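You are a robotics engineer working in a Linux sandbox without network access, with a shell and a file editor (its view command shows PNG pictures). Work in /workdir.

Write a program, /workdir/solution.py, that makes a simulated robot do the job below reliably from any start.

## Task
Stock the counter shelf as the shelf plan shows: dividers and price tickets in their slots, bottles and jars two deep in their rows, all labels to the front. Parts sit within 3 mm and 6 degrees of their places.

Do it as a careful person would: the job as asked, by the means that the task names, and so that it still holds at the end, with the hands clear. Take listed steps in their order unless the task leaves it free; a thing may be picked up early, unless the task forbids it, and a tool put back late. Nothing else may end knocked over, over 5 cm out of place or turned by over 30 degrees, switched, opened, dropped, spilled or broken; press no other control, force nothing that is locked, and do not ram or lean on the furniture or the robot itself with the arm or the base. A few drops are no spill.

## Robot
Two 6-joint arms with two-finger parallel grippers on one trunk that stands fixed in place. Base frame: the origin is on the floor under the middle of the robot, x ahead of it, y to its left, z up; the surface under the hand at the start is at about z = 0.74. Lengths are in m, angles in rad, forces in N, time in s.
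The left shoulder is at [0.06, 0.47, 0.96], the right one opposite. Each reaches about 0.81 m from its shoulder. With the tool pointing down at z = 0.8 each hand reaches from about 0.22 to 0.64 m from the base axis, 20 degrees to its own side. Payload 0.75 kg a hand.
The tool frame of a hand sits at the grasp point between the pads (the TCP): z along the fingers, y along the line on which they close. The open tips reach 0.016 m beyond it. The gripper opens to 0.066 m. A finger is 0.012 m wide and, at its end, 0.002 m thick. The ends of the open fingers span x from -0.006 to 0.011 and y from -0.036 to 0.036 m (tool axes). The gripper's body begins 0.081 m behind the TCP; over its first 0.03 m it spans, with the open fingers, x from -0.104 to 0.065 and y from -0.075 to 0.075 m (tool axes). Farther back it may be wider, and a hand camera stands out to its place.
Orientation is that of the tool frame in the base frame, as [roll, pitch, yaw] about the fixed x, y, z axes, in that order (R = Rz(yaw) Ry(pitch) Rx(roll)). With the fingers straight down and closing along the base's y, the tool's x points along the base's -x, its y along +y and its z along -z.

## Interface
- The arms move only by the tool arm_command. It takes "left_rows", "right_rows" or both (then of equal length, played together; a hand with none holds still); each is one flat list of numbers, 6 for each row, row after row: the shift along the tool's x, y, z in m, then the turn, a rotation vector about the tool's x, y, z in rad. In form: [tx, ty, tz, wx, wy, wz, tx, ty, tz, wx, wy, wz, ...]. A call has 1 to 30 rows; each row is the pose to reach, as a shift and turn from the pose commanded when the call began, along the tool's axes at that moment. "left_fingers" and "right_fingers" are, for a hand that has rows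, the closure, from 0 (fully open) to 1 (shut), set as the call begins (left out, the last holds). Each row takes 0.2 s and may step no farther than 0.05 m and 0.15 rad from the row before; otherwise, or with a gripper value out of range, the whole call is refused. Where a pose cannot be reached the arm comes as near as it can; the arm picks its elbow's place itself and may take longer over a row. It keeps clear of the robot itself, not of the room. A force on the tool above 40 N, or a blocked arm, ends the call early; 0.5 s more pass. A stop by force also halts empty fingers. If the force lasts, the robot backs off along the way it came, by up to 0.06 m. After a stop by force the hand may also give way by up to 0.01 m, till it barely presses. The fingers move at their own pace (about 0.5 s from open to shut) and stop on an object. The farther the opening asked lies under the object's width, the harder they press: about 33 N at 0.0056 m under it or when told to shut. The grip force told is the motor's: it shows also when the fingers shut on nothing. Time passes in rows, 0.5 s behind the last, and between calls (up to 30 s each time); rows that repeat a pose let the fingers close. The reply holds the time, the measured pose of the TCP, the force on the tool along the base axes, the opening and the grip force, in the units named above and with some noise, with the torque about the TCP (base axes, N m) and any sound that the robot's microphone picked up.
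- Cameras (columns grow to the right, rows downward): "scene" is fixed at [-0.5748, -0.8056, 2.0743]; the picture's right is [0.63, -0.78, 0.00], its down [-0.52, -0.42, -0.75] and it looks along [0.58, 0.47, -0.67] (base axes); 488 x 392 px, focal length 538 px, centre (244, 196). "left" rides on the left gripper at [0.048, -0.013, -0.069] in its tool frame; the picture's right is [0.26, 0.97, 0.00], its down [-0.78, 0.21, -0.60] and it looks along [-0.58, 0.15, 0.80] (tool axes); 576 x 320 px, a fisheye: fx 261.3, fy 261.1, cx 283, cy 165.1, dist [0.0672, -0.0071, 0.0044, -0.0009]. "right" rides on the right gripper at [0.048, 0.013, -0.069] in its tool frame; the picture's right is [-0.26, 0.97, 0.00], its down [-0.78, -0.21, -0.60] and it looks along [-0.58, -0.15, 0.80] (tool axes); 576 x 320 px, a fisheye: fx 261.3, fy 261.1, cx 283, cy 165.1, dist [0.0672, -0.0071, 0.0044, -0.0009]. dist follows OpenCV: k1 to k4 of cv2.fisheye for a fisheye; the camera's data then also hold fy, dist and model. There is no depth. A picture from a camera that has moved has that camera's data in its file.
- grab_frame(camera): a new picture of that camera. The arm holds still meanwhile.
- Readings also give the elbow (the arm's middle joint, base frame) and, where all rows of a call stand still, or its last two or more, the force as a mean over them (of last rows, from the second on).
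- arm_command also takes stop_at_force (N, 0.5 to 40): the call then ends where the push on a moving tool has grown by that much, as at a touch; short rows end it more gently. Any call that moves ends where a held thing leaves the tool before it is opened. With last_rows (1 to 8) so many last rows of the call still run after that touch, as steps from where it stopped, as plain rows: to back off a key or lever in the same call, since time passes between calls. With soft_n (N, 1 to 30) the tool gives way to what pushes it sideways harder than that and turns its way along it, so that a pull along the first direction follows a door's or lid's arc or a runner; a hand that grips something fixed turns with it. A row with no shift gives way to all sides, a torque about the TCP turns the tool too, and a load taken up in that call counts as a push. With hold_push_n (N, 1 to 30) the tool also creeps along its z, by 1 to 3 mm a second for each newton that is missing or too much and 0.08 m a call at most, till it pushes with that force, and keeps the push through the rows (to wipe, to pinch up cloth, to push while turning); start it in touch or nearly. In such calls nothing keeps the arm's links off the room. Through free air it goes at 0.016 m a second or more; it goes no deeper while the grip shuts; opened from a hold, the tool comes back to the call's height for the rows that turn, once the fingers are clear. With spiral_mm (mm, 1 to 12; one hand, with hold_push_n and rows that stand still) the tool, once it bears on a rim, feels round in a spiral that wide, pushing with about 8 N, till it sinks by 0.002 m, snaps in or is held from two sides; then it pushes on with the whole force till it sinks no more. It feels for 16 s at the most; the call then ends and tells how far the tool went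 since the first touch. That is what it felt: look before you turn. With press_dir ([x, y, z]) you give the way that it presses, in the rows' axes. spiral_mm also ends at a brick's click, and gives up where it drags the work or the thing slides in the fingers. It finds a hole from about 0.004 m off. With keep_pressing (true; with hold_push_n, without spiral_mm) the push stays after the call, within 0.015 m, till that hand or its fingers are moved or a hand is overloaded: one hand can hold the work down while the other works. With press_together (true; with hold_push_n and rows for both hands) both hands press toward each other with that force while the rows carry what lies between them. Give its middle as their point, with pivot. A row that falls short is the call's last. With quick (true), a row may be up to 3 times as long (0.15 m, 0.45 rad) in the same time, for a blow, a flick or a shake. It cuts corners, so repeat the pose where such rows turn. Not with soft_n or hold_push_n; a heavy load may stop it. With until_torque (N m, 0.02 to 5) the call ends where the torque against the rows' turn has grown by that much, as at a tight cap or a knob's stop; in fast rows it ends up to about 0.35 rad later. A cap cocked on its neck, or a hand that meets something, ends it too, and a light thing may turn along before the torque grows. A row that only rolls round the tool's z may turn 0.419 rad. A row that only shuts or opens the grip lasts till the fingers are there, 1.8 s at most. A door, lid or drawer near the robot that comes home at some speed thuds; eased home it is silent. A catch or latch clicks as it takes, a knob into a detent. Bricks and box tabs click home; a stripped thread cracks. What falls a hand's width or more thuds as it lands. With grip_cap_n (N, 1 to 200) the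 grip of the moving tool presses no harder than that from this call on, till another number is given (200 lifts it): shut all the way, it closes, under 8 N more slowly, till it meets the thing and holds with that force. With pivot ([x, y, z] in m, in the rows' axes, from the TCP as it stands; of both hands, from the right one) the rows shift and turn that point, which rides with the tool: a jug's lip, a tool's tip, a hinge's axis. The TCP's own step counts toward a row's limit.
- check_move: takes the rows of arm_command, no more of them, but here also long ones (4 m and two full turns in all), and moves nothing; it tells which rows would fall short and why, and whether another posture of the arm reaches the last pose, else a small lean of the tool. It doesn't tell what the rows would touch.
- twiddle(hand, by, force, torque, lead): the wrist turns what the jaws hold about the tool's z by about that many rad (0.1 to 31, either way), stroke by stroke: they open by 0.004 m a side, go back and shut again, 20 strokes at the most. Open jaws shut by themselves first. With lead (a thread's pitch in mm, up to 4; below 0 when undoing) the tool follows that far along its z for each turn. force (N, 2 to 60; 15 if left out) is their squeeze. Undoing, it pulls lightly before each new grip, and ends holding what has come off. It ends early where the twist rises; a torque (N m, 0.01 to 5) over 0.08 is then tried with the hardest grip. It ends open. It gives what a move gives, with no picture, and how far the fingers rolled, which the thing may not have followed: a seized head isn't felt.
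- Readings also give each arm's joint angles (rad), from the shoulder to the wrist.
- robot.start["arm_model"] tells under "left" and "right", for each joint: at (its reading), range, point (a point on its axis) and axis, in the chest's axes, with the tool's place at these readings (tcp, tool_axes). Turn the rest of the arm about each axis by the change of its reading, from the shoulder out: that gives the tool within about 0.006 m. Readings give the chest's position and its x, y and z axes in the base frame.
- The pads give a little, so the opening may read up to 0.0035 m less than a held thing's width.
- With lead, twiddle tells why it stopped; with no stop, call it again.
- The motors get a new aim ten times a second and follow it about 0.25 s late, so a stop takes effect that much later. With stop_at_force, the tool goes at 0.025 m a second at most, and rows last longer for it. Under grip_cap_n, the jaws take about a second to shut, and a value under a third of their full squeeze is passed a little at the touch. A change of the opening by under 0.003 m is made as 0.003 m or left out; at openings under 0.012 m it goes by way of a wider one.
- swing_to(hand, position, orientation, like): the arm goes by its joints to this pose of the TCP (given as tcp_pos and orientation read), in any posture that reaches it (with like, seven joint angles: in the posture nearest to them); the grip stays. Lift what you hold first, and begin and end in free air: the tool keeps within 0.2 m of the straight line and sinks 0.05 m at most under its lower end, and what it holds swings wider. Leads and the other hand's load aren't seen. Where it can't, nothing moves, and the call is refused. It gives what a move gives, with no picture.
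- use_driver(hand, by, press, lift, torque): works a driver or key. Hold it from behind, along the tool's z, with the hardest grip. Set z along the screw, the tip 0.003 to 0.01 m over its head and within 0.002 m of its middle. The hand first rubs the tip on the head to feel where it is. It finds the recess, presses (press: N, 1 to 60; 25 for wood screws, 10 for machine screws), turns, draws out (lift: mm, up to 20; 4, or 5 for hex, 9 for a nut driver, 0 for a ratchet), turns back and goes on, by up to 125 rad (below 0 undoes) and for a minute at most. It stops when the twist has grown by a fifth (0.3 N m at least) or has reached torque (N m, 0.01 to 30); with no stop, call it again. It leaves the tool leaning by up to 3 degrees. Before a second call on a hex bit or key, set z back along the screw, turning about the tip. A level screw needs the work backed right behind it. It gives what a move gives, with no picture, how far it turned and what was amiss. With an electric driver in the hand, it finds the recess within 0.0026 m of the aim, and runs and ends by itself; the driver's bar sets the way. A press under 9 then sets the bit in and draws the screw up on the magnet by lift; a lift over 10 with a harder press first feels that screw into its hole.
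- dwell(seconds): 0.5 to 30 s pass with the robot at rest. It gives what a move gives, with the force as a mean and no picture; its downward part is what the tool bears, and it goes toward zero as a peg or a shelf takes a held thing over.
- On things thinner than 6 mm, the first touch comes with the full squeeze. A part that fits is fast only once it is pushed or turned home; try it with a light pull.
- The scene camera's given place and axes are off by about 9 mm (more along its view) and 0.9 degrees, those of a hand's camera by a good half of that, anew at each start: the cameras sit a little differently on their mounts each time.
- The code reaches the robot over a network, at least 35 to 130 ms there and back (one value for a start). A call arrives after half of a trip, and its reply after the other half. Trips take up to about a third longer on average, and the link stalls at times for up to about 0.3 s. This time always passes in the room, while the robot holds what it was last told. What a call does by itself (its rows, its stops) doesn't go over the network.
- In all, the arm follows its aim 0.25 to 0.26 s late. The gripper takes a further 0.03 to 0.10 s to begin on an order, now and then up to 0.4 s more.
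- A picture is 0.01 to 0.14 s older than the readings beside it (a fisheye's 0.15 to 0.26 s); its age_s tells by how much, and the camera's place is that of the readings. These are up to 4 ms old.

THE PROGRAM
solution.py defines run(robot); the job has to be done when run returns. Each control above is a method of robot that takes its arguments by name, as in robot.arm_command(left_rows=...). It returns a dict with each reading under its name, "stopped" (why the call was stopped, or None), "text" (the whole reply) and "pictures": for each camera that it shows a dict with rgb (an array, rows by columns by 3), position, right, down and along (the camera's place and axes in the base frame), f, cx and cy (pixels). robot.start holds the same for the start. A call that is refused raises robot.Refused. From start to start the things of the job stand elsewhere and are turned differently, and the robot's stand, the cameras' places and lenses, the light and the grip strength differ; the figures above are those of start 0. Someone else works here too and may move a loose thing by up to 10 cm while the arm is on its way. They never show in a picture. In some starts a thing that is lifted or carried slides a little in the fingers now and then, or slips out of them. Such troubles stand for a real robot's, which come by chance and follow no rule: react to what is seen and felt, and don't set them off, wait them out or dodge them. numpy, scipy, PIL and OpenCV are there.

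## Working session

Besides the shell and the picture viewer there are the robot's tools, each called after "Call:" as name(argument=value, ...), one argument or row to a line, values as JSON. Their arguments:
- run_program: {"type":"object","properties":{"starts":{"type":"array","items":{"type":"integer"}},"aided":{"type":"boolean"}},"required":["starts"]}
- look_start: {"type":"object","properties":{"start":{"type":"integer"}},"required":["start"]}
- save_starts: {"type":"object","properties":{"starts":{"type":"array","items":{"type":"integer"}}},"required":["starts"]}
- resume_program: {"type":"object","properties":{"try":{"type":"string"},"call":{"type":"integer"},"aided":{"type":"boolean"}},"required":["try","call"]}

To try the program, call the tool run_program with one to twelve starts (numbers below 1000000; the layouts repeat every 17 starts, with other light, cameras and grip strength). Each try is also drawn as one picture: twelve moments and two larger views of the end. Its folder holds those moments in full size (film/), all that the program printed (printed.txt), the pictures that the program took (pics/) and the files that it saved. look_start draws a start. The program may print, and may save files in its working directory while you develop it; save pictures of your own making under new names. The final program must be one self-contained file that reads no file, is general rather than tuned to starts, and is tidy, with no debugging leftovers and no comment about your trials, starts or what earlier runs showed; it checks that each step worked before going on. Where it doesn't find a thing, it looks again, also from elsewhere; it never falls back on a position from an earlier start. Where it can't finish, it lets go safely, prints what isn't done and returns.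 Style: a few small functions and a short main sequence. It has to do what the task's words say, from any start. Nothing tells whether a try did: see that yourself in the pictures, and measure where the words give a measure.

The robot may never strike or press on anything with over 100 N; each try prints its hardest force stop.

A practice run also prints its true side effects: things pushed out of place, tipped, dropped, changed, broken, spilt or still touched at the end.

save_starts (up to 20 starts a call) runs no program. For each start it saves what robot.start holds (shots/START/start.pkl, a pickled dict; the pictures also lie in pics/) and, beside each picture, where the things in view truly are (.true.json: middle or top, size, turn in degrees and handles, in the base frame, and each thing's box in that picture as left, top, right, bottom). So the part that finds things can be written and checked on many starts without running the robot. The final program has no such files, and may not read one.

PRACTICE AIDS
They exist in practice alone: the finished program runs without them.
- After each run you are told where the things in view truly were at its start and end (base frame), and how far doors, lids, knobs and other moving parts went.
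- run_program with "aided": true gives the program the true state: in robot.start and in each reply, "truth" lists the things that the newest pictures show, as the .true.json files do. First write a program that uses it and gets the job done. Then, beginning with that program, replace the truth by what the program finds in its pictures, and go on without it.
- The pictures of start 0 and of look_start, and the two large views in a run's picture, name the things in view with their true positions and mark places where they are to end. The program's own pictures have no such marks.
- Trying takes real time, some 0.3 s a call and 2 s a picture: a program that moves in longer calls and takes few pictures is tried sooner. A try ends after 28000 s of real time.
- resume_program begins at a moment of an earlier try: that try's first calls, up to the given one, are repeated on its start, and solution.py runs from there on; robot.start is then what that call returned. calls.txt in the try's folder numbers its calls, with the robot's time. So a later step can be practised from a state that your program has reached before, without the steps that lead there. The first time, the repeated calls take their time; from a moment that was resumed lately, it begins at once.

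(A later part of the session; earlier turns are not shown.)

```bash
cd /workdir && sed -n 1460,1890p solution.py
```

```text
def meeting_place(scene):
    """Where a plate goes from one hand to the other, in free air between the shoulders."""
    return upright(*(scene.arms[0].shoulder + scene.arms[1].shoulder)[:2] / 2 + (.27, 0), .95, -np.pi / 2)


def taking_costs(giver, q, thing, T, grasps, costs):
    """Add to the costs of the grasps what it takes the other hand to get hold of a plate at T, with the giver in the posture q."""
    fit, costs = costs < np.inf, costs.copy()
    costs[fit] += strain(giver.other, T @ grasps[fit], thing, giver.solids(q, thing.OPENING))
    return costs


def onward_costs(scene, arm, thing, place, passes, grasps, costs):
    """Add to the costs of the grasps what it takes to get a plate from this hand into its slot, with so many hand-overs."""
    if not passes:
        return costs + np.min([slot_strain(scene, arm, thing, slot, grasps) for slot in thing.ways(place)], 0)
    meeting, (takes, later) = meeting_place(scene), grasps_of(thing)
    later = onward_costs(scene, arm.other, thing, place, passes - 1, takes, later)
    costs = costs + .3 + strain(arm, meeting @ grasps, thing, FIXTURES + scene.goods(thing))
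    for k in np.flatnonzero(costs < np.inf):
        costs[k] += taking_costs(arm, arm.joints(meeting @ grasps[k]), thing, meeting, takes, later).min()
    return costs


def plan_plate(scene, thing, place):
    """The arm and the grasp with which to pick a plate up, unless it is held already, and how often to hand it over."""
    holder, best = scene.holder(thing), (np.inf,)
    for passes in range(3):
        for arm in [holder] if holder else scene.arms:
            if holder:
                grasps, costs = inv(arm.hold)[None], np.array([0. if passes else thing.failures - 1])
            else:
                grasps, costs = grasps_of(thing)
                costs = costs + strain(arm, thing.T @ grasps, thing, FIXTURES + scene.goods(thing))
            costs = onward_costs(scene, arm, thing, place, passes, grasps, costs)
            best = min(best, (costs.min(), arm, grasps[costs.argmin()], passes), key=lambda plan: plan[0])
        if best[0] < .6 * (passes + 1):
            break
    if best[0] == np.inf:
        raise Trouble(f'no hand can bring the {thing} to its slot')
    return best[1:]


# ---------------------------------------------------------------- moves

LEVEL_TWISTS = lattice(*[np.linspace(-.008, .008, 17)] * 2, [0], [0], [0], np.radians(np.arange(-4, 5)))
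FALLING_TWISTS = lattice([0], [0], np.linspace(-.02, .004, 25), [0], [0], [0])
PLANE_TWISTS = lattice(np.linspace(-.012, .012, 17), [0], np.linspace(-.012, .012, 17), [0], np.radians(np.arange(-10, 11)), [0])


def slid(hold, toward):
    """A hold after as much of the change toward another as a load can make by sliding and turning between the pads."""
    pad = pose(PAD)
    return nudge(pad, between(pad, toward @ inv(hold) @ pad) * (1, 0, 1, 0, 1, 0)) @ inv(pad) @ hold


def best_pose(scene, thing, views, frame, twists, spread):
    """The pose of a thing that suits the views best, sought among these twists along the frame's axes."""
    solids = UNDERFOOT + scene.goods(thing)
    T, share = thing.track(views, solids, frame, spread, thing.search(views, solids, frame, twists))
    if share < .45:
        raise Trouble(f'the {thing} is not seen where it should be')
    return T


def refine(scene, thing, views, frame=None):
    """Fit a thing's pose afresh. A plate in a slot, given as the frame, or between the pads may have slid and turned in its plane.
    A container in a hand hangs upright but may have slid down; what its foot is seen to be off sideways counts by half."""
    holder = scene.holder(thing)
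    if not holder:
        sought = (thing.T, LEVEL_TWISTS, thing.STANDING) if frame is None else (frame, PLANE_TWISTS, thing.HELD)
        thing.T = best_pose(scene, thing, views, *sought)
        return
    if isinstance(thing, Plate):
        holder.hold = slid(holder.hold, inv(holder.T) @ best_pose(scene, thing, views, holder.T @ pose(PAD), PLANE_TWISTS, thing.HELD))
    else:
        off = (best_pose(scene, thing, views, thing.T, FALLING_TWISTS, thing.HELD) - thing.T)[:3] @ (0, 0, -thing.HEIGHT, 1)
        holder.hold = inv(holder.T) @ shifted(thing.T, np.r_[.5 * off[:2].clip(-.003, .003), off[2]])
    thing.T = holder.T @ holder.hold


def read_label(scene, thing, views):
    """Set a container's name and the turn about its axis from its label; in a hand, only if that turn is well off.
    A reading that is close to an earlier one needs less proof, and counts in part."""
    solids, holder = UNDERFOOT + scene.goods(thing), scene.holder(thing)
    if holder or not thing.label_read:
        thing.identify(views, solids)
    angle, score = thing.read_label(views, solids)
    close = thing.label_read and abs(angle) < .17
    if score > (.55 if close else .72) and not (close and holder):
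        thing.label_read, thing.T = True, thing.T @ upright(0, 0, 0, .7 * angle if close else angle)
        if holder:
            holder.hold = inv(holder.T) @ thing.T


def look_again(scene, thing, arm):
    """Pictures of a thing in or under this hand: the other hand's, and its own unless that shows the thing edge-on."""
    return [scene.anchored(hand.look()) for hand in (arm.other, arm)[:1 if isinstance(thing, Plate) else 2]]


def inspect(scene, arm, place=None, tools=()):
    """Let the other hand look at the load from the side, and fit where it sits in the fingers. That hand keeps clear of
    the place where the load is to go, and of the tool poses that this will take."""
    thing, other = arm.load, arm.other
    later = thing.solids(place) + [solid for T in tools for solid in arm.solids(arm.joints(arm.drawn_in(T, .604)), thing.OPENING, ELBOW_ROOM)]
    side = arm.T[:3, 1] * np.sign(arm.T[:3, 1] @ (other.shoulder - thing.T[:3, 3] - .3 * X))
    toward = side + (-.5, 0, .5) + np.random.default_rng(thing.failures).normal(0, .35, 3) * bool(thing.failures)
    marks = np.vstack([thing.marks(), thing.marks(place)[::2]])
    if not other.face(marks, toward, .1 + thing.HEIGHT / 2, scene.obstacles(other) + later) and isinstance(thing, Plate):
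        raise Trouble(f'the {other.name} arm finds no place to look from')
    views = look_again(scene, thing, arm)
    refine(scene, thing, views)
    return views


def take(scene, arm, thing, grasp):
    """Close a hand on a thing, after one more look from just before it if it stands free."""
    arm.grip(thing.OPENING)
    arm.go(arm.joints(backed_off(thing.T @ grasp)), scene.obstacles(arm, 0))
    if not scene.holder(thing):
        refine(scene, thing, [arm.look()])
    arm.line(thing.T @ grasp)
    arm.settle(arm.target, PAD, (.0015, .0015, .003))
    arm.grip(0)
    if not arm.holds(thing):
        raise Trouble(f'the {arm.name} hand has not caught the {thing}')
    arm.load, arm.hold = thing, slid(inv(grasp), inv(arm.T) @ thing.T)


def pick(scene, arm, thing, grasp):
    scene.park(arm.other)
    take(scene, arm, thing, grasp)
    arm.rise(thing.LIFT)


def carry(scene, arm, T):
    """Bring the load to this pose."""
    scene.park(arm.other)
    arm.go(arm.joints(arm.drawn_in(T @ inv(arm.hold), .604)), scene.obstacles(arm))


def release(arm, away=None):
    """Open a hand and draw it back, or shift it by away."""
    thing, arm.load, T = arm.load, None, arm.T
    arm.grip(thing.OPENING)
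    arm.line(arm.drawn_in(backed_off(T) if away is None else shifted(T, away), .604), .008)


def hand_over(scene, giver, place, passes):
    """Pass a plate to the other hand, which takes it as suits its slot and the hand-overs that are to follow."""
    thing, taker, (grasps, costs) = giver.load, giver.other, grasps_of(giver.load)
    carry(scene, giver, meeting_place(scene))
    inspect(scene, giver)
    costs = taking_costs(giver, giver.q, thing, thing.T, grasps, onward_costs(scene, taker, thing, place, passes, grasps, costs))
    if costs.min() == np.inf:
        raise Trouble(f'the {taker.name} hand cannot take the {thing} over')
    take(scene, taker, thing, grasps[costs.argmin()])
    release(giver, .08 * giver.side * Y + .015 * Z)


def bear_down(arm, tool, point, deepest):
    """Lower a point of the tool frame through its place till it bears on something with a few newtons, or is this deep."""
    free = arm.miss(arm.target, point)[2]
    for depth in np.arange(-.001, deepest + .008, .0015):
        arm.follow([arm.raised(tool, -depth)])
        trailing = arm.miss(arm.target, point)[2]
        if trailing > max(free, 0) + .0025 or depth - trailing > deepest:
            break


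def slide_in(arm, slot):
    """Lower one corner of a plate into a slot. If it lands on the rim, sweep it across with the arm's upright joint alone, which keeps
    the pressure on, till it drops in. Then draw it to the slot's end, lower the other corner and push. Tells whether it went in."""
    thing = arm.load
    tool, corner, along = entry(thing, slot, arm.hold, thing.DIP)
    axes, dip = np.array([along, slot[:3, 1], -Z]), thing.DIP * thing.LENGTH

    def corner_now():
        return axes @ (apply(arm.T, corner) - apply(tool, corner))

    def move(to, pace=.002, tool=tool, pressing=False):
        arm.line(shifted(tool, to @ axes), pace, pressing)
        return corner_now()[2]

    arm.line(shifted(tool, Z * .01))
    arm.settle(arm.raised(tool, .003), corner, abs(slot[:3, :3]) @ (.002, .0007, .002), sinking=True)
    bear_down(arm, tool, corner, .003)
    lever = axes[1] @ np.cross(Z, slot[:3, 3] - arm.shoulder) * -arm.side
    for aside in .002, -.002, .004, -.004:
        if corner_now()[2] < .002:
            arm.ease(arm.target + ((aside - corner_now()[1]) / lever, .001, 0, 0, 0, 0), .0008)
    along, aside, depth = corner_now()
    if depth < .001 or move((along, aside, .6 * dip + .001), pressing=True) < .0025:
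        return False
    move((thing.INSET + .0025, aside, .6 * dip + .002))
    move((thing.INSET + .002, aside, dip + .003))
    move((thing.INSET + .001, aside, thing.SUNK + .004), .003, entry(thing, slot, arm.hold, 0)[0])
    return thing.off(slot) < 1


def insert(scene, arm, place):
    """Put the plate that a hand holds into its slot."""
    thing = arm.load
    slot = min(thing.ways(place), key=lambda slot: slot_strain(scene, arm, thing, slot, inv(arm.hold)[None])[0])
    for _ in range(3):
        carry(scene, arm, lifted(thing, slot))
        seated = slot @ inv(arm.hold)
        inspect(scene, arm, slot, (entry(thing, slot, arm.hold, thing.DIP)[0], seated, backed_off(seated)))
        if slide_in(arm, slot):
            refine(scene, thing, look_again(scene, thing, arm))
            if thing.off(place) < 1:
                release(arm)
                return refine(scene, thing, look_again(scene, thing, arm), thing.T)
        arm.rise(thing.LIFT)
    raise Trouble(f'the {thing} does not go into its slot')


def lower(arm, tool):
    """Bring the load to rest with this tool pose and let go. It is not pressed down, since the joints would give and shift it."""
    thing, foot = arm.load, apply(arm.hold, (0, 0, -arm.load.HEIGHT))
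    arm.line(arm.drawn_in(lifted(thing, tool), .604))
    arm.line(shifted(tool, Z * .01), .008)
    arm.settle(arm.joints(tool), foot, (.0008, .0008, .0018), 14)
    standing = upright(*apply(arm.T, foot)[:2], thing.target[2, 3], yaw_of(thing.T))
    release(arm)
    thing.T = standing


def standing_pose(scene, arm, place):
    """The tool's pose that stands the load on a place: upright and with its label as the place asks, as nearly as the arm can."""
    thing = arm.load
    swing, as_it_hangs = lattice(np.radians(np.arange(-25, 26)), (0, 1)).T
    R = turn(2, swing) @ np.where(as_it_hangs[:, None, None], thing.T[:3, :3], turn(2, yaw_of(thing.T)))
    tools = pose(place[:3, 3] + .002 * Z + (R[:, :, 2] - Z) * thing.HEIGHT, R) @ inv(arm.hold)
    leans = arm.joints(np.array([tools, lifted(thing, tools)]))[..., 1].min(0)
    unfit = (strain(arm, tools, thing, FIXTURES + scene.goods(thing)) > 1) | (arm.overload(arm.q, thing) > 0) & (leans < arm.target[1] - .01)
    wrong = abs(wrap(yaw_of(inv(place) @ thing.T) + swing))
    return tools[np.argmin(np.where(unfit, 9 + abs(swing) - as_it_hangs, wrong + .04 * as_it_hangs))]


def set_down(scene, arm, place):
    """Stand a container on a place, and see how it stands."""
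    thing = arm.load
    carry(scene, arm, lifted(thing, place))
    standing = place @ inv(arm.hold)
    read_label(scene, thing, inspect(scene, arm, place, (standing, backed_off(standing))))
    lower(arm, standing_pose(scene, arm, place))
    views = look_again(scene, thing, arm)
    refine(scene, thing, views)
    read_label(scene, thing, views)


def put_away(scene, arm):
    """Give up on a load: bring it over its place if that can be done, lower it till it bears, and let go."""
    thing = arm.load
    with suppress(Trouble):
        carry(scene, arm, lifted(thing, thing.target))
    while arm.T[2, 3] < arm.tool(arm.target)[2, 3] + .01:
        arm.line(shifted(arm.tool(arm.target), -.006 * Z), .003)
    release(arm)


# ---------------------------------------------------------------- the job

KINDS, ROUNDS, STEPS_PER_THING, PATIENCE = (Divider, Ticket, Bottle, Jar), 3, 7, 3


def next_place(scene, thing):
    for place in thing.places():
        if scene.vacant(place, thing):
            return place
    raise Trouble(f'no place is free for the {thing}')


def look_closely(scene, thing):
    """Fit a standing container and read its label, from as many sides as it takes."""
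    arm = scene.nearest(thing.T[:3, 3])
    scene.park(arm.other)
    for toward in (-1, 0, .6), (-.7, -.7, .6), (-.7, .7, .6):
        if not thing.label_read and arm.face(thing.marks(), toward, .1 + thing.HEIGHT / 2, scene.obstacles(arm)):
            views = [arm.look()]
            refine(scene, thing, views)
            read_label(scene, thing, views)


def move_plate(scene, thing):
    """Bring a divider or a ticket into its slot. Tells whether it sits there."""
    thing.target = next_place(scene, thing)
    if scene.holder(thing) or thing.off(thing.target) > 1:
        arm, grasp, passes = plan_plate(scene, thing, thing.target)
        if not arm.load:
            pick(scene, arm, thing, grasp)
        for left in reversed(range(passes)):
            hand_over(scene, scene.holder(thing), thing.target, left)
        insert(scene, scene.holder(thing), thing.target)
    return thing.off(thing.target) <= 1


def stands_right(scene, thing):
    """Whether a container stands well within what is allowed; less is asked for with each try at its place."""
    return thing.label_read and thing.off(next_place(scene, thing)) < min(.6 + .07 * thing.tries, .9)


def move_container(scene, thing):
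    """Take a bottle or a jar one move toward its place. Tells whether it stands there as well as the arms can stand it."""
    if not scene.holder(thing):
        if not thing.label_read:
            look_closely(scene, thing)
        if stands_right(scene, thing):
            return True
        try:
            arm, grasp, thing.target = plan_container(scene, thing, next_place(scene, thing))
        except Trouble:
            if thing.label_read and thing.off(next_place(scene, thing)) < 2:
                return True
            raise
        if not on_shelf(thing.T) and all(np.linalg.norm(p - thing.T[:3, 3]) > .02 for p in scene.vacated):
            scene.vacated.append(thing.T[:3, 3])
        pick(scene, arm, thing, grasp)
    set_down(scene, scene.holder(thing), thing.target)
    thing.tries += thing.off(next_place(scene, thing)) < 2
    return stands_right(scene, thing)


def get_clear(scene, arm):
    """Bring a hand that may be in touch with something into free air. A hand that has lost its load opens."""
    if arm.load and not arm.holds(arm.load):
        arm.load = None
    if arm.load:
        arm.rise(max(arm.load.SHELVED + arm.load.LIFT - arm.load.T[2, 3], .015 * arm.stopped))
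    elif arm.stopped or arm.clearance(arm.q, arm.opening, scene.goods()) < .008:
        arm.grip(min(arm.opening + .016, OPEN))
        arm.line(arm.drawn_in(backed_off(arm.tool(arm.target)), .604), .008)
    if arm.adrift:
        arm.steady()


def recover(scene, thing, give_up):
    """After a step that did not work: keep the thing in the hand, or else count it as lost, so that it is looked for again."""
    for arm in sorted(scene.arms, key=lambda arm: arm.load is not None):
        with suppress(Trouble):
            get_clear(scene, arm)
            if arm.load and give_up:
                put_away(scene, arm)
    for arm in scene.arms * 2:
        if not arm.load:
            with suppress(Trouble):
                get_clear(scene, arm)
                scene.park(arm)
    if thing and not scene.holder(thing):
        scene.lose(thing)


def next_thing(scene, kind, failures):
    """What is in a hand, else what is on the shelf but not yet right, else the front one in the supply; another after failures."""
    waiting = sorted((thing for thing in scene.known(kind) if not thing.stocked), key=lambda thing: thing.T[0, 3] - on_shelf(thing.T))
    choice = [thing for thing in waiting if scene.holder(thing)] or waiting
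    return choice[failures // 2 % len(choice)] if choice else None


def stock(scene, kind):
    """Bring the things of one kind to their places, trying again in other ways whatever does not work."""
    failures, scene.vacated = 0, []
    for steps_left in reversed(range(kind.COUNT * STEPS_PER_THING)):
        thing = None
        try:
            if not any(arm.load for arm in scene.arms) and (failures or not next_thing(scene, kind, 0)):
                scene.search(kind)
            thing = next_thing(scene, kind, failures)
            if thing is None or failures > 2 * PATIENCE:
                return
            thing.failures = failures
            thing.stocked = move_plate(scene, thing) if isinstance(thing, Plate) else move_container(scene, thing)
            failures *= not thing.stocked
        except Trouble as trouble:
            print(trouble)
            failures += 1
            recover(scene, thing, failures > PATIENCE or not steps_left)


def review(scene):
    """Look over the shelf from several sides; what is not well in its place has to be stocked again."""
    views = []
    for arm in scene.arms:
        scene.park(arm.other)
        marks = lattice((0, DEPTH / 2, DEPTH), np.linspace(-.06, .19, 6) * arm.side, (.82, .9))
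        for toward in (-.7, 0, 1), (0, 0, 1), (-.3, .8 * arm.side, 1), (-1, -.5 * arm.side, .8):
            if arm.face(marks, toward, .24, scene.obstacles(arm)):
                views.append(scene.anchored(arm.look()))
    for thing in scene.known((Ticket, Container)):
        put = thing.T
        if thing.stocked and sum(len(thing.visible_edges(view, put, UNDERFOOT + scene.goods(thing))) for view in views) > 30:
            try:
                refine(scene, thing, views)
                if isinstance(thing, Container):
                    thing.label_read = thing.off(put) < 1.4
                    read_label(scene, thing, views)
                thing.stocked = min(map(thing.off, thing.places())) < .8
            except Trouble:
                scene.lose(thing)


def shortfall(scene, kind):
    return kind.COUNT - sum(thing.stocked and min(map(thing.off, thing.places())) <= 1 for thing in scene.known(kind))


def run(robot):
    scene = Scene(robot)
    try:
        scene.prepare()
        for kind in KINDS:
            scene.search(kind)
        for rounds_left in reversed(range(ROUNDS)):
            for kind in KINDS:
                stock(scene, kind)
            if rounds_left:
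                review(scene)
            if not any(shortfall(scene, kind) for kind in KINDS):
                break
        for arm in scene.arms:
            scene.park(arm)
    except Trouble as trouble:
        print(trouble)
        recover(scene, None, True)
    for kind in KINDS:
        if shortfall(scene, kind):
            print(f'Not done: {shortfall(scene, kind)} of the {kind.COUNT} {kind.__name__.lower()}s.')
```

Call:
run_program(
  starts=[189,190,191,192,193,194,195,196,197,198,199,200],
  aided=false,
)

```text
start 189: the program ran to its end; ended at 1766 s after 744 calls; force stops 0; side effects: none; picture: runs/031_start189/film.png
truly, at the start (base frame, m): shelf divider middle [0.362, 0.271, 0.778], turned -6.0 degrees; shelf divider middle [0.358, 0.233, 0.778], turned -6.0 degrees; shelf divider middle [0.354, 0.195, 0.778], turned -6.0 degrees; shelf divider middle [0.35, 0.158, 0.778], turned -6.0 degrees; herb price ticket middle [0.359, -0.047, 0.772], turned -90.0 degrees; cheese price ticket middle [0.359, -0.13, 0.772], turned -90.0 degrees; coriander price ticket middle [0.358, -0.213, 0.772], turned -90.0 degrees; tandoori price ticket middle [0.358, -0.296, 0.772], turned -90.0 degrees; coriander sauce bottle middle [0.614, 0.132, 0.842], turned -22.0 degrees; coriander sauce bottle middle [0.656, 0.068, 0.842], turned -67.0 degrees; coriander sauce bottle middle [0.678, 0.174, 0.842], turned -107.0 degrees; coriander sauce bottle middle [0.72, 0.11, 0.842], turned -37.0 degrees; herb dip jar middle [0.405, -0.482, 0.788], turned -104.0 degrees; tandoori dip jar middle [0.427, -0.563, 0.788], turned -59.0 degrees; cheese dip jar middle [0.487, -0.46, 0.788], turned -34.0 degrees; herb dip jar middle [0.509,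 -0.54, 0.788], turned -69.0 degrees
truly, at the end (base frame, m): shelf divider middle [0.521, -0.245, 0.788], turned -180.0 degrees; shelf divider middle [0.52, -0.165, 0.788], turned -180.0 degrees; shelf divider middle [0.521, -0.085, 0.788], turned -180.0 degrees; shelf divider middle [0.52, -0.005, 0.788], turned 0.0 degrees; herb price ticket middle [0.44, -0.204, 0.794], turned -90.0 degrees; cheese price ticket middle [0.44, -0.284, 0.794], turned -90.0 degrees; coriander price ticket middle [0.44, -0.004, 0.794], turned -90.0 degrees; tandoori price ticket middle [0.44, -0.124, 0.794], turned -90.0 degrees; coriander sauce bottle middle [0.555, -0.044, 0.868], turned -90.0 degrees; coriander sauce bottle middle [0.555, 0.034, 0.868], turned -91.0 degrees; coriander sauce bottle middle [0.487, -0.045, 0.868], turned -90.0 degrees; coriander sauce bottle middle [0.484, 0.034, 0.868], turned -89.0 degrees; herb dip jar middle [0.556, -0.205, 0.814], turned -89.0 degrees; tandoori dip jar middle [0.557, -0.125, 0.814], turned -90.0 degrees; cheese dip jar middle [0.555, -0.285, 0.814], turned -89.0 degrees; herb dip jar middle [0.486, -0.204, 0.814], turned -89.0 degrees

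start 190: the program ran to its end; ended at 1470 s after 672 calls; force stops 0; side effects: none; picture: runs/031_start190/film.png
truly, at the start (base frame, m): shelf divider middle [0.418, 0.457, 0.778], turned 0.0 degrees; shelf divider middle [0.417, 0.419, 0.778], turned 0.0 degrees; shelf divider middle [0.417, 0.381, 0.778], turned 0.0 degrees; shelf divider middle [0.417, 0.343, 0.778], turned 0.0 degrees; herb price ticket middle [0.309, 0.169, 0.772], turned -75.0 degrees; cheese price ticket middle [0.329, 0.088, 0.772], turned -75.0 degrees; coriander price ticket middle [0.35, 0.008, 0.772], turned -75.0 degrees; tandoori price ticket middle [0.371, -0.072, 0.772], turned -75.0 degrees; coriander sauce bottle middle [0.565, 0.456, 0.842], turned -63.0 degrees; coriander sauce bottle middle [0.555, 0.381, 0.842], turned -108.0 degrees; coriander sauce bottle middle [0.64, 0.446, 0.842], turned -148.0 degrees; coriander sauce bottle middle [0.63, 0.371, 0.842], turned -78.0 degrees; herb dip jar middle [0.407, -0.211, 0.788], turned -139.0 degrees; tandoori dip jar middle [0.379, -0.29, 0.788], turned -94.0 degrees; cheese dip jar middle [0.487, -0.239, 0.788], turned -69.0 degrees; herb dip jar middle [0.459, -0.318, 0.788], turned -104.0 degrees
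truly, at the end (base frame, m): shelf divider middle [0.52, 0.035, 0.788], turned 0.0 degrees; shelf divider middle [0.52, -0.045, 0.788], turned -180.0 degrees; shelf divider middle [0.52, 0.115, 0.788], turned 0.0 degrees; shelf divider middle [0.52, 0.195, 0.788], turned 0.0 degrees; herb price ticket middle [0.44, -0.005, 0.794], turned -90.0 degrees; cheese price ticket middle [0.44, -0.085, 0.794], turned -90.0 degrees; coriander price ticket middle [0.44, 0.195, 0.794], turned -90.0 degrees; tandoori price ticket middle [0.44, 0.075, 0.794], turned -90.0 degrees; coriander sauce bottle middle [0.556, 0.234, 0.868], turned -91.0 degrees; coriander sauce bottle middle [0.556, 0.155, 0.868], turned -90.0 degrees; coriander sauce bottle middle [0.484, 0.234, 0.868], turned -89.0 degrees; coriander sauce bottle middle [0.484, 0.153, 0.868], turned -91.0 degrees; herb dip jar middle [0.555, -0.005, 0.814], turned -90.0 degrees; tandoori dip jar middle [0.555, 0.075, 0.814], turned -90.0 degrees; cheese dip jar middle [0.557, -0.084, 0.814], turned -89.0 degrees; herb dip jar middle [0.485, -0.006, 0.814], turned -89.0 degrees

start 191: the program ran to its end; ended at 1769 s after 769 calls; force stops 0; side effects: none; picture: runs/031_start191/film.png
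truly, at the start (base frame, m): shelf divider middle [0.391, 0.252, 0.778], turned 2.0 degrees; shelf divider middle [0.393, 0.214, 0.778], turned 2.0 degrees; shelf divider middle [0.394, 0.176, 0.778], turned 2.0 degrees; shelf divider middle [0.396, 0.138, 0.778], turned 2.0 degrees; herb price ticket middle [0.35, -0.027, 0.772], turned -89.0 degrees; cheese price ticket middle [0.351, -0.11, 0.772], turned -89.0 degrees; coriander price ticket middle [0.352, -0.193, 0.772], turned -89.0 degrees; tandoori price ticket middle [0.353, -0.276, 0.772], turned -89.0 degrees; coriander sauce bottle middle [0.565, 0.231, 0.842], turned -66.0 degrees; coriander sauce bottle middle [0.55, 0.156, 0.842], turned -111.0 degrees; coriander sauce bottle middle [0.639, 0.216, 0.842], turned -151.0 degrees; coriander sauce bottle middle [0.624, 0.142, 0.842], turned -81.0 degrees; herb dip jar middle [0.505, -0.405, 0.788], turned -143.0 degrees; tandoori dip jar middle [0.472, -0.482, 0.788], turned -98.0 degrees; cheese dip jar middle [0.583, -0.438, 0.788], turned -73.0 degrees; herb dip jar middle [0.55, -0.515, 0.788], turned -108.0 degrees
truly, at the end (base frame, m): shelf divider middle [0.57, -0.005, 0.788], turned 0.0 degrees; shelf divider middle [0.57, -0.085, 0.788], turned -180.0 degrees; shelf divider middle [0.57, -0.165, 0.788], turned -180.0 degrees; shelf divider middle [0.57, -0.245, 0.788], turned 180.0 degrees; herb price ticket middle [0.49, -0.205, 0.794], turned -90.0 degrees; cheese price ticket middle [0.49, -0.285, 0.794], turned -90.0 degrees; coriander price ticket middle [0.49, -0.005, 0.794], turned -90.0 degrees; tandoori price ticket middle [0.49, -0.125, 0.794], turned -90.0 degrees; coriander sauce bottle middle [0.604, 0.034, 0.868], turned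 -89.0 degrees; coriander sauce bottle middle [0.606, -0.047, 0.868], turned -90.0 degrees; coriander sauce bottle middle [0.534, 0.035, 0.868], turned -87.0 degrees; coriander sauce bottle middle [0.534, -0.046, 0.868], turned -92.0 degrees; herb dip jar middle [0.606, -0.205, 0.814], turned -89.0 degrees; tandoori dip jar middle [0.606, -0.125, 0.814], turned -91.0 degrees; cheese dip jar middle [0.604, -0.285, 0.814], turned -90.0 degrees; herb dip jar middle [0.535, -0.205, 0.814], turned -89.0 degrees

start 192: the program ran to its end; ended at 1697 s after 725 calls; force stops 0; side effects: none; picture: runs/031_start192/film.png
truly, at the start (base frame, m): shelf divider middle [0.359, 0.473, 0.778], turned 14.0 degrees; shelf divider middle [0.368, 0.436, 0.778], turned 14.0 degrees; shelf divider middle [0.377, 0.399, 0.778], turned 14.0 degrees; shelf divider middle [0.386, 0.362, 0.778], turned 14.0 degrees; herb price ticket middle [0.331, 0.188, 0.772], turned -96.0 degrees; cheese price ticket middle [0.323, 0.105, 0.772], turned -96.0 degrees; coriander price ticket middle [0.314, 0.023, 0.772], turned -96.0 degrees; tandoori price ticket middle [0.306, -0.06, 0.772], turned -96.0 degrees; coriander sauce bottle middle [0.576, 0.44, 0.842], turned -78.0 degrees; coriander sauce bottle middle [0.546, 0.37, 0.842], turned -123.0 degrees; coriander sauce bottle middle [0.646, 0.41, 0.842], turned -163.0 degrees; coriander sauce bottle middle [0.616, 0.34, 0.842], turned -93.0 degrees; herb dip jar middle [0.382, -0.301, 0.788], turned -99.0 degrees; tandoori dip jar middle [0.412, -0.379, 0.788], turned -54.0 degrees; cheese dip jar middle [0.462, -0.27, 0.788], turned -29.0 degrees; herb dip jar middle [0.492, -0.349, 0.788], turned -64.0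 degrees
truly, at the end (base frame, m): shelf divider middle [0.52, 0.195, 0.788], turned 180.0 degrees; shelf divider middle [0.52, 0.115, 0.788], turned 180.0 degrees; shelf divider middle [0.52, 0.035, 0.788], turned 180.0 degrees; shelf divider middle [0.52, -0.045, 0.788], turned 0.0 degrees; herb price ticket middle [0.44, -0.005, 0.794], turned -90.0 degrees; cheese price ticket middle [0.44, -0.085, 0.794], turned -90.0 degrees; coriander price ticket middle [0.44, 0.195, 0.794], turned -90.0 degrees; tandoori price ticket middle [0.44, 0.075, 0.794], turned -90.0 degrees; coriander sauce bottle middle [0.554, 0.234, 0.868], turned -90.0 degrees; coriander sauce bottle middle [0.554, 0.154, 0.868], turned -90.0 degrees; coriander sauce bottle middle [0.486, 0.235, 0.868], turned -89.0 degrees; coriander sauce bottle middle [0.485, 0.155, 0.868], turned -90.0 degrees; herb dip jar middle [0.555, -0.006, 0.814], turned -90.0 degrees; tandoori dip jar middle [0.556, 0.076, 0.814], turned -92.0 degrees; cheese dip jar middle [0.555, -0.083, 0.814], turned -89.0 degrees; herb dip jar middle [0.485, -0.005, 0.814], turned -90.0 degrees

start 193: the program ran to its end; ended at 1446 s after 637 calls; force stops 0; side effects: none; picture: runs/031_start193/film.png
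truly, at the start (base frame, m): shelf divider middle [0.388, 0.369, 0.778], turned -24.0 degrees; shelf divider middle [0.373, 0.335, 0.778], turned -24.0 degrees; shelf divider middle [0.358, 0.3, 0.778], turned -24.0 degrees; shelf divider middle [0.343, 0.265, 0.778], turned -24.0 degrees; herb price ticket middle [0.362, 0.09, 0.772], turned -99.0 degrees; cheese price ticket middle [0.349, 0.008, 0.772], turned -99.0 degrees; coriander price ticket middle [0.336, -0.074, 0.772], turned -99.0 degrees; tandoori price ticket middle [0.322, -0.156, 0.772], turned -99.0 degrees; coriander sauce bottle middle [0.56, 0.379, 0.842], turned -74.0 degrees; coriander sauce bottle middle [0.536, 0.307, 0.842], turned -119.0 degrees; coriander sauce bottle middle [0.632, 0.354, 0.842], turned -159.0 degrees; coriander sauce bottle middle [0.608, 0.282, 0.842], turned -89.0 degrees; herb dip jar middle [0.438, -0.288, 0.788], turned -133.0 degrees; tandoori dip jar middle [0.419, -0.37, 0.788], turned -88.0 degrees; cheese dip jar middle [0.521, -0.308, 0.788], turned -63.0 degrees; herb dip jar middle [0.502, -0.39, 0.788], turned -98.0 degrees
truly, at the end (base frame, m): shelf divider middle [0.52, -0.095, 0.788], turned 180.0 degrees; shelf divider middle [0.52, -0.015, 0.788], turned 180.0 degrees; shelf divider middle [0.52, 0.065, 0.788], turned -180.0 degrees; shelf divider middle [0.52, 0.145, 0.788], turned -180.0 degrees; herb price ticket middle [0.44, -0.055, 0.794], turned -90.0 degrees; cheese price ticket middle [0.44, -0.135, 0.794], turned -90.0 degrees; coriander price ticket middle [0.44, 0.145, 0.794], turned -90.0 degrees; tandoori price ticket middle [0.44, 0.025, 0.794], turned -90.0 degrees; coriander sauce bottle middle [0.556, 0.184, 0.868],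 turned -91.0 degrees; coriander sauce bottle middle [0.555, 0.104, 0.868], turned -89.0 degrees; coriander sauce bottle middle [0.485, 0.185, 0.868], turned -88.0 degrees; coriander sauce bottle middle [0.486, 0.106, 0.868], turned -91.0 degrees; herb dip jar middle [0.555, -0.056, 0.814], turned -90.0 degrees; tandoori dip jar middle [0.555, 0.026, 0.814], turned -93.0 degrees; cheese dip jar middle [0.555, -0.135, 0.814], turned -90.0 degrees; herb dip jar middle [0.486, -0.055, 0.814], turned -89.0 degrees

start 194: the program ran to its end; ended at 1863 s after 797 calls; force stops 0; side effects: none; picture: runs/031_start194/film.png
truly, at the start (base frame, m): shelf divider middle [0.401, 0.286, 0.778], turned 15.0 degrees; shelf divider middle [0.411, 0.249, 0.778], turned 15.0 degrees; shelf divider middle [0.421, 0.212, 0.778], turned 15.0 degrees; shelf divider middle [0.431, 0.175, 0.778], turned 15.0 degrees; herb price ticket middle [0.408, 0.058, 0.772], turned -84.0 degrees; cheese price ticket middle [0.416, -0.025, 0.772], turned -84.0 degrees; coriander price ticket middle [0.425, -0.107, 0.772], turned -84.0 degrees; tandoori price ticket middle [0.433, -0.19, 0.772], turned -84.0 degrees; coriander sauce bottle middle [0.664, 0.286, 0.842], turned -41.0 degrees; coriander sauce bottle middle [0.683, 0.213, 0.842], turned -86.0 degrees; coriander sauce bottle middle [0.738, 0.305, 0.842], turned -126.0 degrees; coriander sauce bottle middle [0.757, 0.231, 0.842], turned -56.0 degrees; herb dip jar middle [0.47, -0.337, 0.788], turned -154.0 degrees; tandoori dip jar middle [0.423, -0.406, 0.788], turned -109.0 degrees; cheese dip jar middle [0.541, -0.384, 0.788], turned -84.0 degrees; herb dip jar middle [0.494, -0.454, 0.788], turned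 -119.0 degrees
truly, at the end (base frame, m): shelf divider middle [0.57, 0.045, 0.788], turned -180.0 degrees; shelf divider middle [0.57, -0.035, 0.788], turned 180.0 degrees; shelf divider middle [0.57, -0.115, 0.788], turned -180.0 degrees; shelf divider middle [0.57, -0.195, 0.788], turned -180.0 degrees; herb price ticket middle [0.49, -0.155, 0.794], turned -90.0 degrees; cheese price ticket middle [0.49, -0.235, 0.794], turned -90.0 degrees; coriander price ticket middle [0.49, 0.045, 0.794], turned -90.0 degrees; tandoori price ticket middle [0.49, -0.075, 0.794], turned -90.0 degrees; coriander sauce bottle middle [0.606, 0.005, 0.868], turned -90.0 degrees; coriander sauce bottle middle [0.607, 0.086, 0.868], turned -90.0 degrees; coriander sauce bottle middle [0.535, 0.004, 0.868], turned -89.0 degrees; coriander sauce bottle middle [0.534, 0.085, 0.868], turned -89.0 degrees; herb dip jar middle [0.606, -0.155, 0.814], turned -89.0 degrees; tandoori dip jar middle [0.606, -0.074, 0.814], turned -90.0 degrees; cheese dip jar middle [0.606, -0.235, 0.814], turned -90.0 degrees; herb dip jar middle [0.535, -0.155, 0.814], turned -91.0 degrees

start 195: the program ran to its end; ended at 1612 s after 697 calls; force stops 0; side effects: none; picture: runs/031_start195/film.png
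truly, at the start (base frame, m): shelf divider middle [0.404, 0.333, 0.778], turned 12.0 degrees; shelf divider middle [0.412, 0.296, 0.778], turned 12.0 degrees; shelf divider middle [0.421, 0.258, 0.778], turned 12.0 degrees; shelf divider middle [0.429, 0.221, 0.778], turned 12.0 degrees; herb price ticket middle [0.38, 0.082, 0.772], turned -91.0 degrees; cheese price ticket middle [0.379, -0.001, 0.772], turned -91.0 degrees; coriander price ticket middle [0.378, -0.084, 0.772], turned -91.0 degrees; tandoori price ticket middle [0.376, -0.167, 0.772], turned -91.0 degrees; coriander sauce bottle middle [0.6, 0.35, 0.842], turned -61.0 degrees; coriander sauce bottle middle [0.592, 0.275, 0.842], turned -106.0 degrees; coriander sauce bottle middle [0.676, 0.342, 0.842], turned -146.0 degrees; coriander sauce bottle middle [0.667, 0.267, 0.842], turned -76.0 degrees; herb dip jar middle [0.405, -0.31, 0.788], turned -139.0 degrees; tandoori dip jar middle [0.379, -0.389, 0.788], turned -94.0 degrees; cheese dip jar middle [0.486, -0.337, 0.788], turned -69.0 degrees; herb dip jar middle [0.459, -0.417, 0.788], turned -104.0 degrees
truly, at the end (base frame, m): shelf divider middle [0.57, 0.095, 0.788], turned 0.0 degrees; shelf divider middle [0.57, 0.015, 0.788], turned 0.0 degrees; shelf divider middle [0.57, -0.065, 0.788], turned 180.0 degrees; shelf divider middle [0.57, -0.145, 0.788], turned 180.0 degrees; herb price ticket middle [0.49, -0.105, 0.794], turned -90.0 degrees; cheese price ticket middle [0.49, -0.185, 0.794], turned -90.0 degrees; coriander price ticket middle [0.49, 0.095, 0.794], turned -90.0 degrees; tandoori price ticket middle [0.49, -0.025, 0.794], turned -90.0 degrees; coriander sauce bottle middle [0.606, 0.134, 0.868], turned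 -90.0 degrees; coriander sauce bottle middle [0.605, 0.055, 0.868], turned -90.0 degrees; coriander sauce bottle middle [0.536, 0.135, 0.868], turned -90.0 degrees; coriander sauce bottle middle [0.535, 0.054, 0.868], turned -88.0 degrees; herb dip jar middle [0.605, -0.105, 0.814], turned -90.0 degrees; tandoori dip jar middle [0.605, -0.025, 0.814], turned -93.0 degrees; cheese dip jar middle [0.605, -0.185, 0.814], turned -90.0 degrees; herb dip jar middle [0.534, -0.104, 0.814], turned -91.0 degrees

start 196: the program ran to its end; ended at 1449 s after 641 calls; force stops 0; side effects: none; picture: runs/031_start196/film.png
truly, at the start (base frame, m): shelf divider middle [0.404, 0.447, 0.778], turned -34.0 degrees; shelf divider middle [0.383, 0.415, 0.778], turned -34.0 degrees; shelf divider middle [0.362, 0.384, 0.778], turned -34.0 degrees; shelf divider middle [0.34, 0.352, 0.778], turned -34.0 degrees; herb price ticket middle [0.313, 0.167, 0.772], turned -81.0 degrees; cheese price ticket middle [0.327, 0.085, 0.772], turned -81.0 degrees; coriander price ticket middle [0.34, 0.003, 0.772], turned -81.0 degrees; tandoori price ticket middle [0.354, -0.079, 0.772], turned -81.0 degrees; coriander sauce bottle middle [0.605, 0.353, 0.842], turned -20.0 degrees; coriander sauce bottle middle [0.649, 0.291, 0.842], turned -65.0 degrees; coriander sauce bottle middle [0.667, 0.397, 0.842], turned -105.0 degrees; coriander sauce bottle middle [0.711, 0.335, 0.842], turned -35.0 degrees; herb dip jar middle [0.385, -0.204, 0.788], turned -143.0 degrees; tandoori dip jar middle [0.352, -0.281, 0.788], turned -98.0 degrees; cheese dip jar middle [0.463, -0.237, 0.788], turned -73.0 degrees; herb dip jar middle [0.431, -0.314, 0.788], turned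 -108.0 degrees
truly, at the end (base frame, m): shelf divider middle [0.52, -0.045, 0.788], turned 0.0 degrees; shelf divider middle [0.52, 0.035, 0.788], turned 180.0 degrees; shelf divider middle [0.52, 0.115, 0.788], turned -180.0 degrees; shelf divider middle [0.52, 0.195, 0.788], turned -180.0 degrees; herb price ticket middle [0.44, -0.005, 0.794], turned -90.0 degrees; cheese price ticket middle [0.44, -0.085, 0.794], turned -90.0 degrees; coriander price ticket middle [0.44, 0.195, 0.794], turned -90.0 degrees; tandoori price ticket middle [0.44, 0.075, 0.794], turned -90.0 degrees; coriander sauce bottle middle [0.555, 0.153, 0.868], turned -92.0 degrees; coriander sauce bottle middle [0.554, 0.234, 0.868], turned -90.0 degrees; coriander sauce bottle middle [0.484, 0.154, 0.868], turned -90.0 degrees; coriander sauce bottle middle [0.486, 0.234, 0.868], turned -91.0 degrees; herb dip jar middle [0.555, -0.006, 0.814], turned -89.0 degrees; tandoori dip jar middle [0.555, 0.075, 0.814], turned -90.0 degrees; cheese dip jar middle [0.553, -0.085, 0.814], turned -89.0 degrees; herb dip jar middle [0.484, -0.005, 0.814], turned -90.0 degrees

start 197: the program ran to its end; ended at 3738 s after 1608 calls; force stops 0; side effects: none; picture: runs/031_start197/film.png
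truly, at the start (base frame, m): shelf divider middle [0.477, 0.423, 0.778], turned -16.0 degrees; shelf divider middle [0.466, 0.387, 0.778], turned -16.0 degrees; shelf divider middle [0.455, 0.35, 0.778], turned -16.0 degrees; shelf divider middle [0.445, 0.314, 0.778], turned -16.0 degrees; herb price ticket middle [0.444, 0.184, 0.772], turned -87.0 degrees; cheese price ticket middle [0.449, 0.102, 0.772], turned -87.0 degrees; coriander price ticket middle [0.454, 0.019, 0.772], turned -87.0 degrees; tandoori price ticket middle [0.459, -0.064, 0.772], turned -87.0 degrees; coriander sauce bottle middle [0.748, 0.378, 0.842], turned -58.0 degrees; coriander sauce bottle middle [0.744, 0.302, 0.842], turned -103.0 degrees; coriander sauce bottle middle [0.824, 0.374, 0.842], turned -143.0 degrees; coriander sauce bottle middle [0.82, 0.298, 0.842], turned -73.0 degrees; herb dip jar middle [0.486, -0.253, 0.788], turned -127.0 degrees; tandoori dip jar middle [0.476, -0.337, 0.788], turned -82.0 degrees; cheese dip jar middle [0.57, -0.264, 0.788], turned -57.0 degrees; herb dip jar middle [0.56, -0.347, 0.788], turned -92.0 degrees
truly, at the end (base frame, m): shelf divider middle [0.62, -0.095, 0.788], turned 180.0 degrees; shelf divider middle [0.62, -0.015, 0.788], turned 180.0 degrees; shelf divider middle [0.62, 0.065, 0.788], turned 0.0 degrees; shelf divider middle [0.62, 0.145, 0.788], turned 0.0 degrees; herb price ticket middle [0.54, -0.055, 0.794], turned -90.0 degrees; cheese price ticket middle [0.54, -0.135, 0.794], turned -90.0 degrees; coriander price ticket middle [0.54, 0.145, 0.794], turned -90.0 degrees; tandoori price ticket middle [0.54, 0.025, 0.794], turned -90.0 degrees; coriander sauce bottle middle [0.655, 0.184, 0.868], turned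 -90.0 degrees; coriander sauce bottle middle [0.656, 0.105, 0.868], turned -93.0 degrees; coriander sauce bottle middle [0.585, 0.106, 0.868], turned -92.0 degrees; coriander sauce bottle middle [0.831, 0.373, 0.842], turned -64.0 degrees; herb dip jar middle [0.654, -0.055, 0.814], turned -89.0 degrees; tandoori dip jar middle [0.654, 0.024, 0.814], turned -90.0 degrees; cheese dip jar middle [0.656, -0.135, 0.814], turned -88.0 degrees; herb dip jar middle [0.586, -0.056, 0.814], turned -88.0 degrees
the left arm has stopped: stopped in row 5 (left hand): the held thing left the tool; the commanded pose is now the measured one
no hand can bring the coriander bottle to its place
no hand can bring the coriander bottle to its place
the right arm has stopped: stopped in row 15 (right hand): the held thing left the tool; the commanded pose is now the measured one
no hand can bring the coriander bottle to its place
no hand can bring the coriander bottle to its place
no hand can bring the coriander bottle to its place
no hand can bring the coriander bottle to its place
no hand can bring the coriander bottle to its place
no hand can bring the coriander bottle to its place
no hand can bring the coriander bottle to its place
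no hand can bring the coriander bottle to its place
no hand can bring the coriander bottle to its place
no hand can bring the coriander bottle to its place
no hand can bring the coriander bottle to its place
no hand can bring the coriander bottle to its place
no hand can bring the coriander bottle to its place
no hand can bring the coriander bottle to its place
Not done: 1 of the 4 bottles.

start 198: the program ran to its end; ended at 1893 s after 785 calls; force stops 0; side effects: none; picture: runs/031_start198/film.png
truly, at the start (base frame, m): shelf divider middle [0.54, 0.442, 0.778], turned -1.0 degrees; shelf divider middle [0.54, 0.404, 0.778], turned -1.0 degrees; shelf divider middle [0.54, 0.366, 0.778], turned -1.0 degrees; shelf divider middle [0.539, 0.328, 0.778], turned -1.0 degrees; herb price ticket middle [0.467, 0.182, 0.772], turned -92.0 degrees; cheese price ticket middle [0.463, 0.099, 0.772], turned -92.0 degrees; coriander price ticket middle [0.459, 0.016, 0.772], turned -92.0 degrees; tandoori price ticket middle [0.456, -0.067, 0.772], turned -92.0 degrees; coriander sauce bottle middle [0.711, 0.402, 0.842], turned -76.0 degrees; coriander sauce bottle middle [0.684, 0.331, 0.842], turned -121.0 degrees; coriander sauce bottle middle [0.782, 0.375, 0.842], turned -161.0 degrees; coriander sauce bottle middle [0.755, 0.304, 0.842], turned -91.0 degrees; herb dip jar middle [0.497, -0.273, 0.788], turned -136.0 degrees; tandoori dip jar middle [0.473, -0.353, 0.788], turned -91.0 degrees; cheese dip jar middle [0.578, -0.296, 0.788], turned -66.0 degrees; herb dip jar middle [0.555, -0.377, 0.788], turned -101.0 degrees
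truly, at the end (base frame, m): shelf divider middle [0.62, -0.095, 0.788], turned -180.0 degrees; shelf divider middle [0.62, 0.065, 0.788], turned 0.0 degrees; shelf divider middle [0.62, -0.015, 0.788], turned 180.0 degrees; shelf divider middle [0.62, 0.145, 0.788], turned 0.0 degrees; herb price ticket middle [0.54, -0.055, 0.794], turned -90.0 degrees; cheese price ticket middle [0.54, -0.135, 0.794], turned -90.0 degrees; coriander price ticket middle [0.54, 0.145, 0.794], turned -90.0 degrees; tandoori price ticket middle [0.54, 0.025, 0.794], turned -90.0 degrees; coriander sauce bottle middle [0.657, 0.184, 0.868], turned -91.0 degrees; coriander sauce bottle middle [0.656, 0.104, 0.868], turned -91.0 degrees; coriander sauce bottle middle [0.586, 0.185, 0.868], turned -90.0 degrees; coriander sauce bottle middle [0.585, 0.105, 0.868], turned -92.0 degrees; herb dip jar middle [0.654, -0.055, 0.814], turned -89.0 degrees; tandoori dip jar middle [0.654, 0.024, 0.814], turned -92.0 degrees; cheese dip jar middle [0.654, -0.134, 0.814], turned -85.0 degrees; herb dip jar middle [0.585, -0.054, 0.814], turned -89.0 degrees
the divider is not seen where it should be

start 199: the program ran to its end; ended at 1582 s after 700 calls; force stops 0; side effects: none; picture: runs/031_start199/film.png
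truly, at the start (base frame, m): shelf divider middle [0.457, 0.368, 0.778], turned -6.0 degrees; shelf divider middle [0.453, 0.331, 0.778], turned -6.0 degrees; shelf divider middle [0.45, 0.293, 0.778], turned -6.0 degrees; shelf divider middle [0.446, 0.255, 0.778], turned -6.0 degrees; herb price ticket middle [0.385, 0.126, 0.772], turned -97.0 degrees; cheese price ticket middle [0.375, 0.043, 0.772], turned -97.0 degrees; coriander price ticket middle [0.365, -0.039, 0.772], turned -97.0 degrees; tandoori price ticket middle [0.355, -0.122, 0.772], turned -97.0 degrees; coriander sauce bottle middle [0.638, 0.325, 0.842], turned -71.0 degrees; coriander sauce bottle middle [0.617, 0.252, 0.842], turned -116.0 degrees; coriander sauce bottle middle [0.711, 0.303, 0.842], turned -156.0 degrees; coriander sauce bottle middle [0.69, 0.23, 0.842], turned -86.0 degrees; herb dip jar middle [0.421, -0.321, 0.788], turned -142.0 degrees; tandoori dip jar middle [0.389, -0.399, 0.788], turned -97.0 degrees; cheese dip jar middle [0.5, -0.354, 0.788], turned -72.0 degrees; herb dip jar middle [0.468, -0.431, 0.788], turned -107.0 degrees
truly, at the end (base frame, m): shelf divider middle [0.571, -0.145, 0.788], turned -180.0 degrees; shelf divider middle [0.57, -0.064, 0.788], turned -180.0 degrees; shelf divider middle [0.57, 0.015, 0.788], turned 0.0 degrees; shelf divider middle [0.57, 0.095, 0.788], turned 0.0 degrees; herb price ticket middle [0.49, -0.104, 0.794], turned -90.0 degrees; cheese price ticket middle [0.49, -0.184, 0.794], turned -90.0 degrees; coriander price ticket middle [0.49, 0.096, 0.794], turned -90.0 degrees; tandoori price ticket middle [0.49, -0.025, 0.794], turned -90.0 degrees; coriander sauce bottle middle [0.605, 0.133, 0.868], turned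 -89.0 degrees; coriander sauce bottle middle [0.605, 0.054, 0.868], turned -89.0 degrees; coriander sauce bottle middle [0.535, 0.134, 0.868], turned -91.0 degrees; coriander sauce bottle middle [0.534, 0.056, 0.868], turned -91.0 degrees; herb dip jar middle [0.605, -0.105, 0.814], turned -90.0 degrees; tandoori dip jar middle [0.605, -0.025, 0.814], turned -90.0 degrees; cheese dip jar middle [0.605, -0.185, 0.814], turned -89.0 degrees; herb dip jar middle [0.535, -0.104, 0.814], turned -89.0 degrees

start 200: the program ran to its end; ended at 1481 s after 646 calls; force stops 0; side effects: none; picture: runs/031_start200/film.png
truly, at the start (base frame, m): shelf divider middle [0.366, 0.268, 0.778], turned 9.0 degrees; shelf divider middle [0.372, 0.231, 0.778], turned 9.0 degrees; shelf divider middle [0.378, 0.193, 0.778], turned 9.0 degrees; shelf divider middle [0.384, 0.156, 0.778], turned 9.0 degrees; herb price ticket middle [0.309, 0.054, 0.772], turned -92.0 degrees; cheese price ticket middle [0.307, -0.029, 0.772], turned -92.0 degrees; coriander price ticket middle [0.305, -0.112, 0.772], turned -92.0 degrees; tandoori price ticket middle [0.302, -0.195, 0.772], turned -92.0 degrees; coriander sauce bottle middle [0.611, 0.285, 0.842], turned -71.0 degrees; coriander sauce bottle middle [0.59, 0.212, 0.842], turned -116.0 degrees; coriander sauce bottle middle [0.684, 0.264, 0.842], turned -156.0 degrees; coriander sauce bottle middle [0.662, 0.191, 0.842], turned -86.0 degrees; herb dip jar middle [0.466, -0.373, 0.788], turned -141.0 degrees; tandoori dip jar middle [0.436, -0.451, 0.788], turned -96.0 degrees; cheese dip jar middle [0.546, -0.403, 0.788], turned -71.0 degrees; herb dip jar middle [0.516, -0.482, 0.788], turned -106.0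 degrees
truly, at the end (base frame, m): shelf divider middle [0.52, 0.045, 0.788], turned 180.0 degrees; shelf divider middle [0.52, -0.035, 0.788], turned 0.0 degrees; shelf divider middle [0.52, -0.115, 0.788], turned 180.0 degrees; shelf divider middle [0.52, -0.195, 0.788], turned 180.0 degrees; herb price ticket middle [0.44, -0.155, 0.794], turned -90.0 degrees; cheese price ticket middle [0.44, -0.235, 0.794], turned -90.0 degrees; coriander price ticket middle [0.44, 0.045, 0.794], turned -90.0 degrees; tandoori price ticket middle [0.44, -0.075, 0.794], turned -90.0 degrees; coriander sauce bottle middle [0.555, 0.085, 0.868], turned -91.0 degrees; coriander sauce bottle middle [0.556, 0.005, 0.868], turned -89.0 degrees; coriander sauce bottle middle [0.485, 0.085, 0.868], turned -90.0 degrees; coriander sauce bottle middle [0.486, 0.004, 0.868], turned -91.0 degrees; herb dip jar middle [0.556, -0.156, 0.814], turned -89.0 degrees; tandoori dip jar middle [0.556, -0.075, 0.814], turned -90.0 degrees; cheese dip jar middle [0.557, -0.235, 0.814], turned -89.0 degrees; herb dip jar middle [0.486, -0.155, 0.814], turned -90.0 degrees
```

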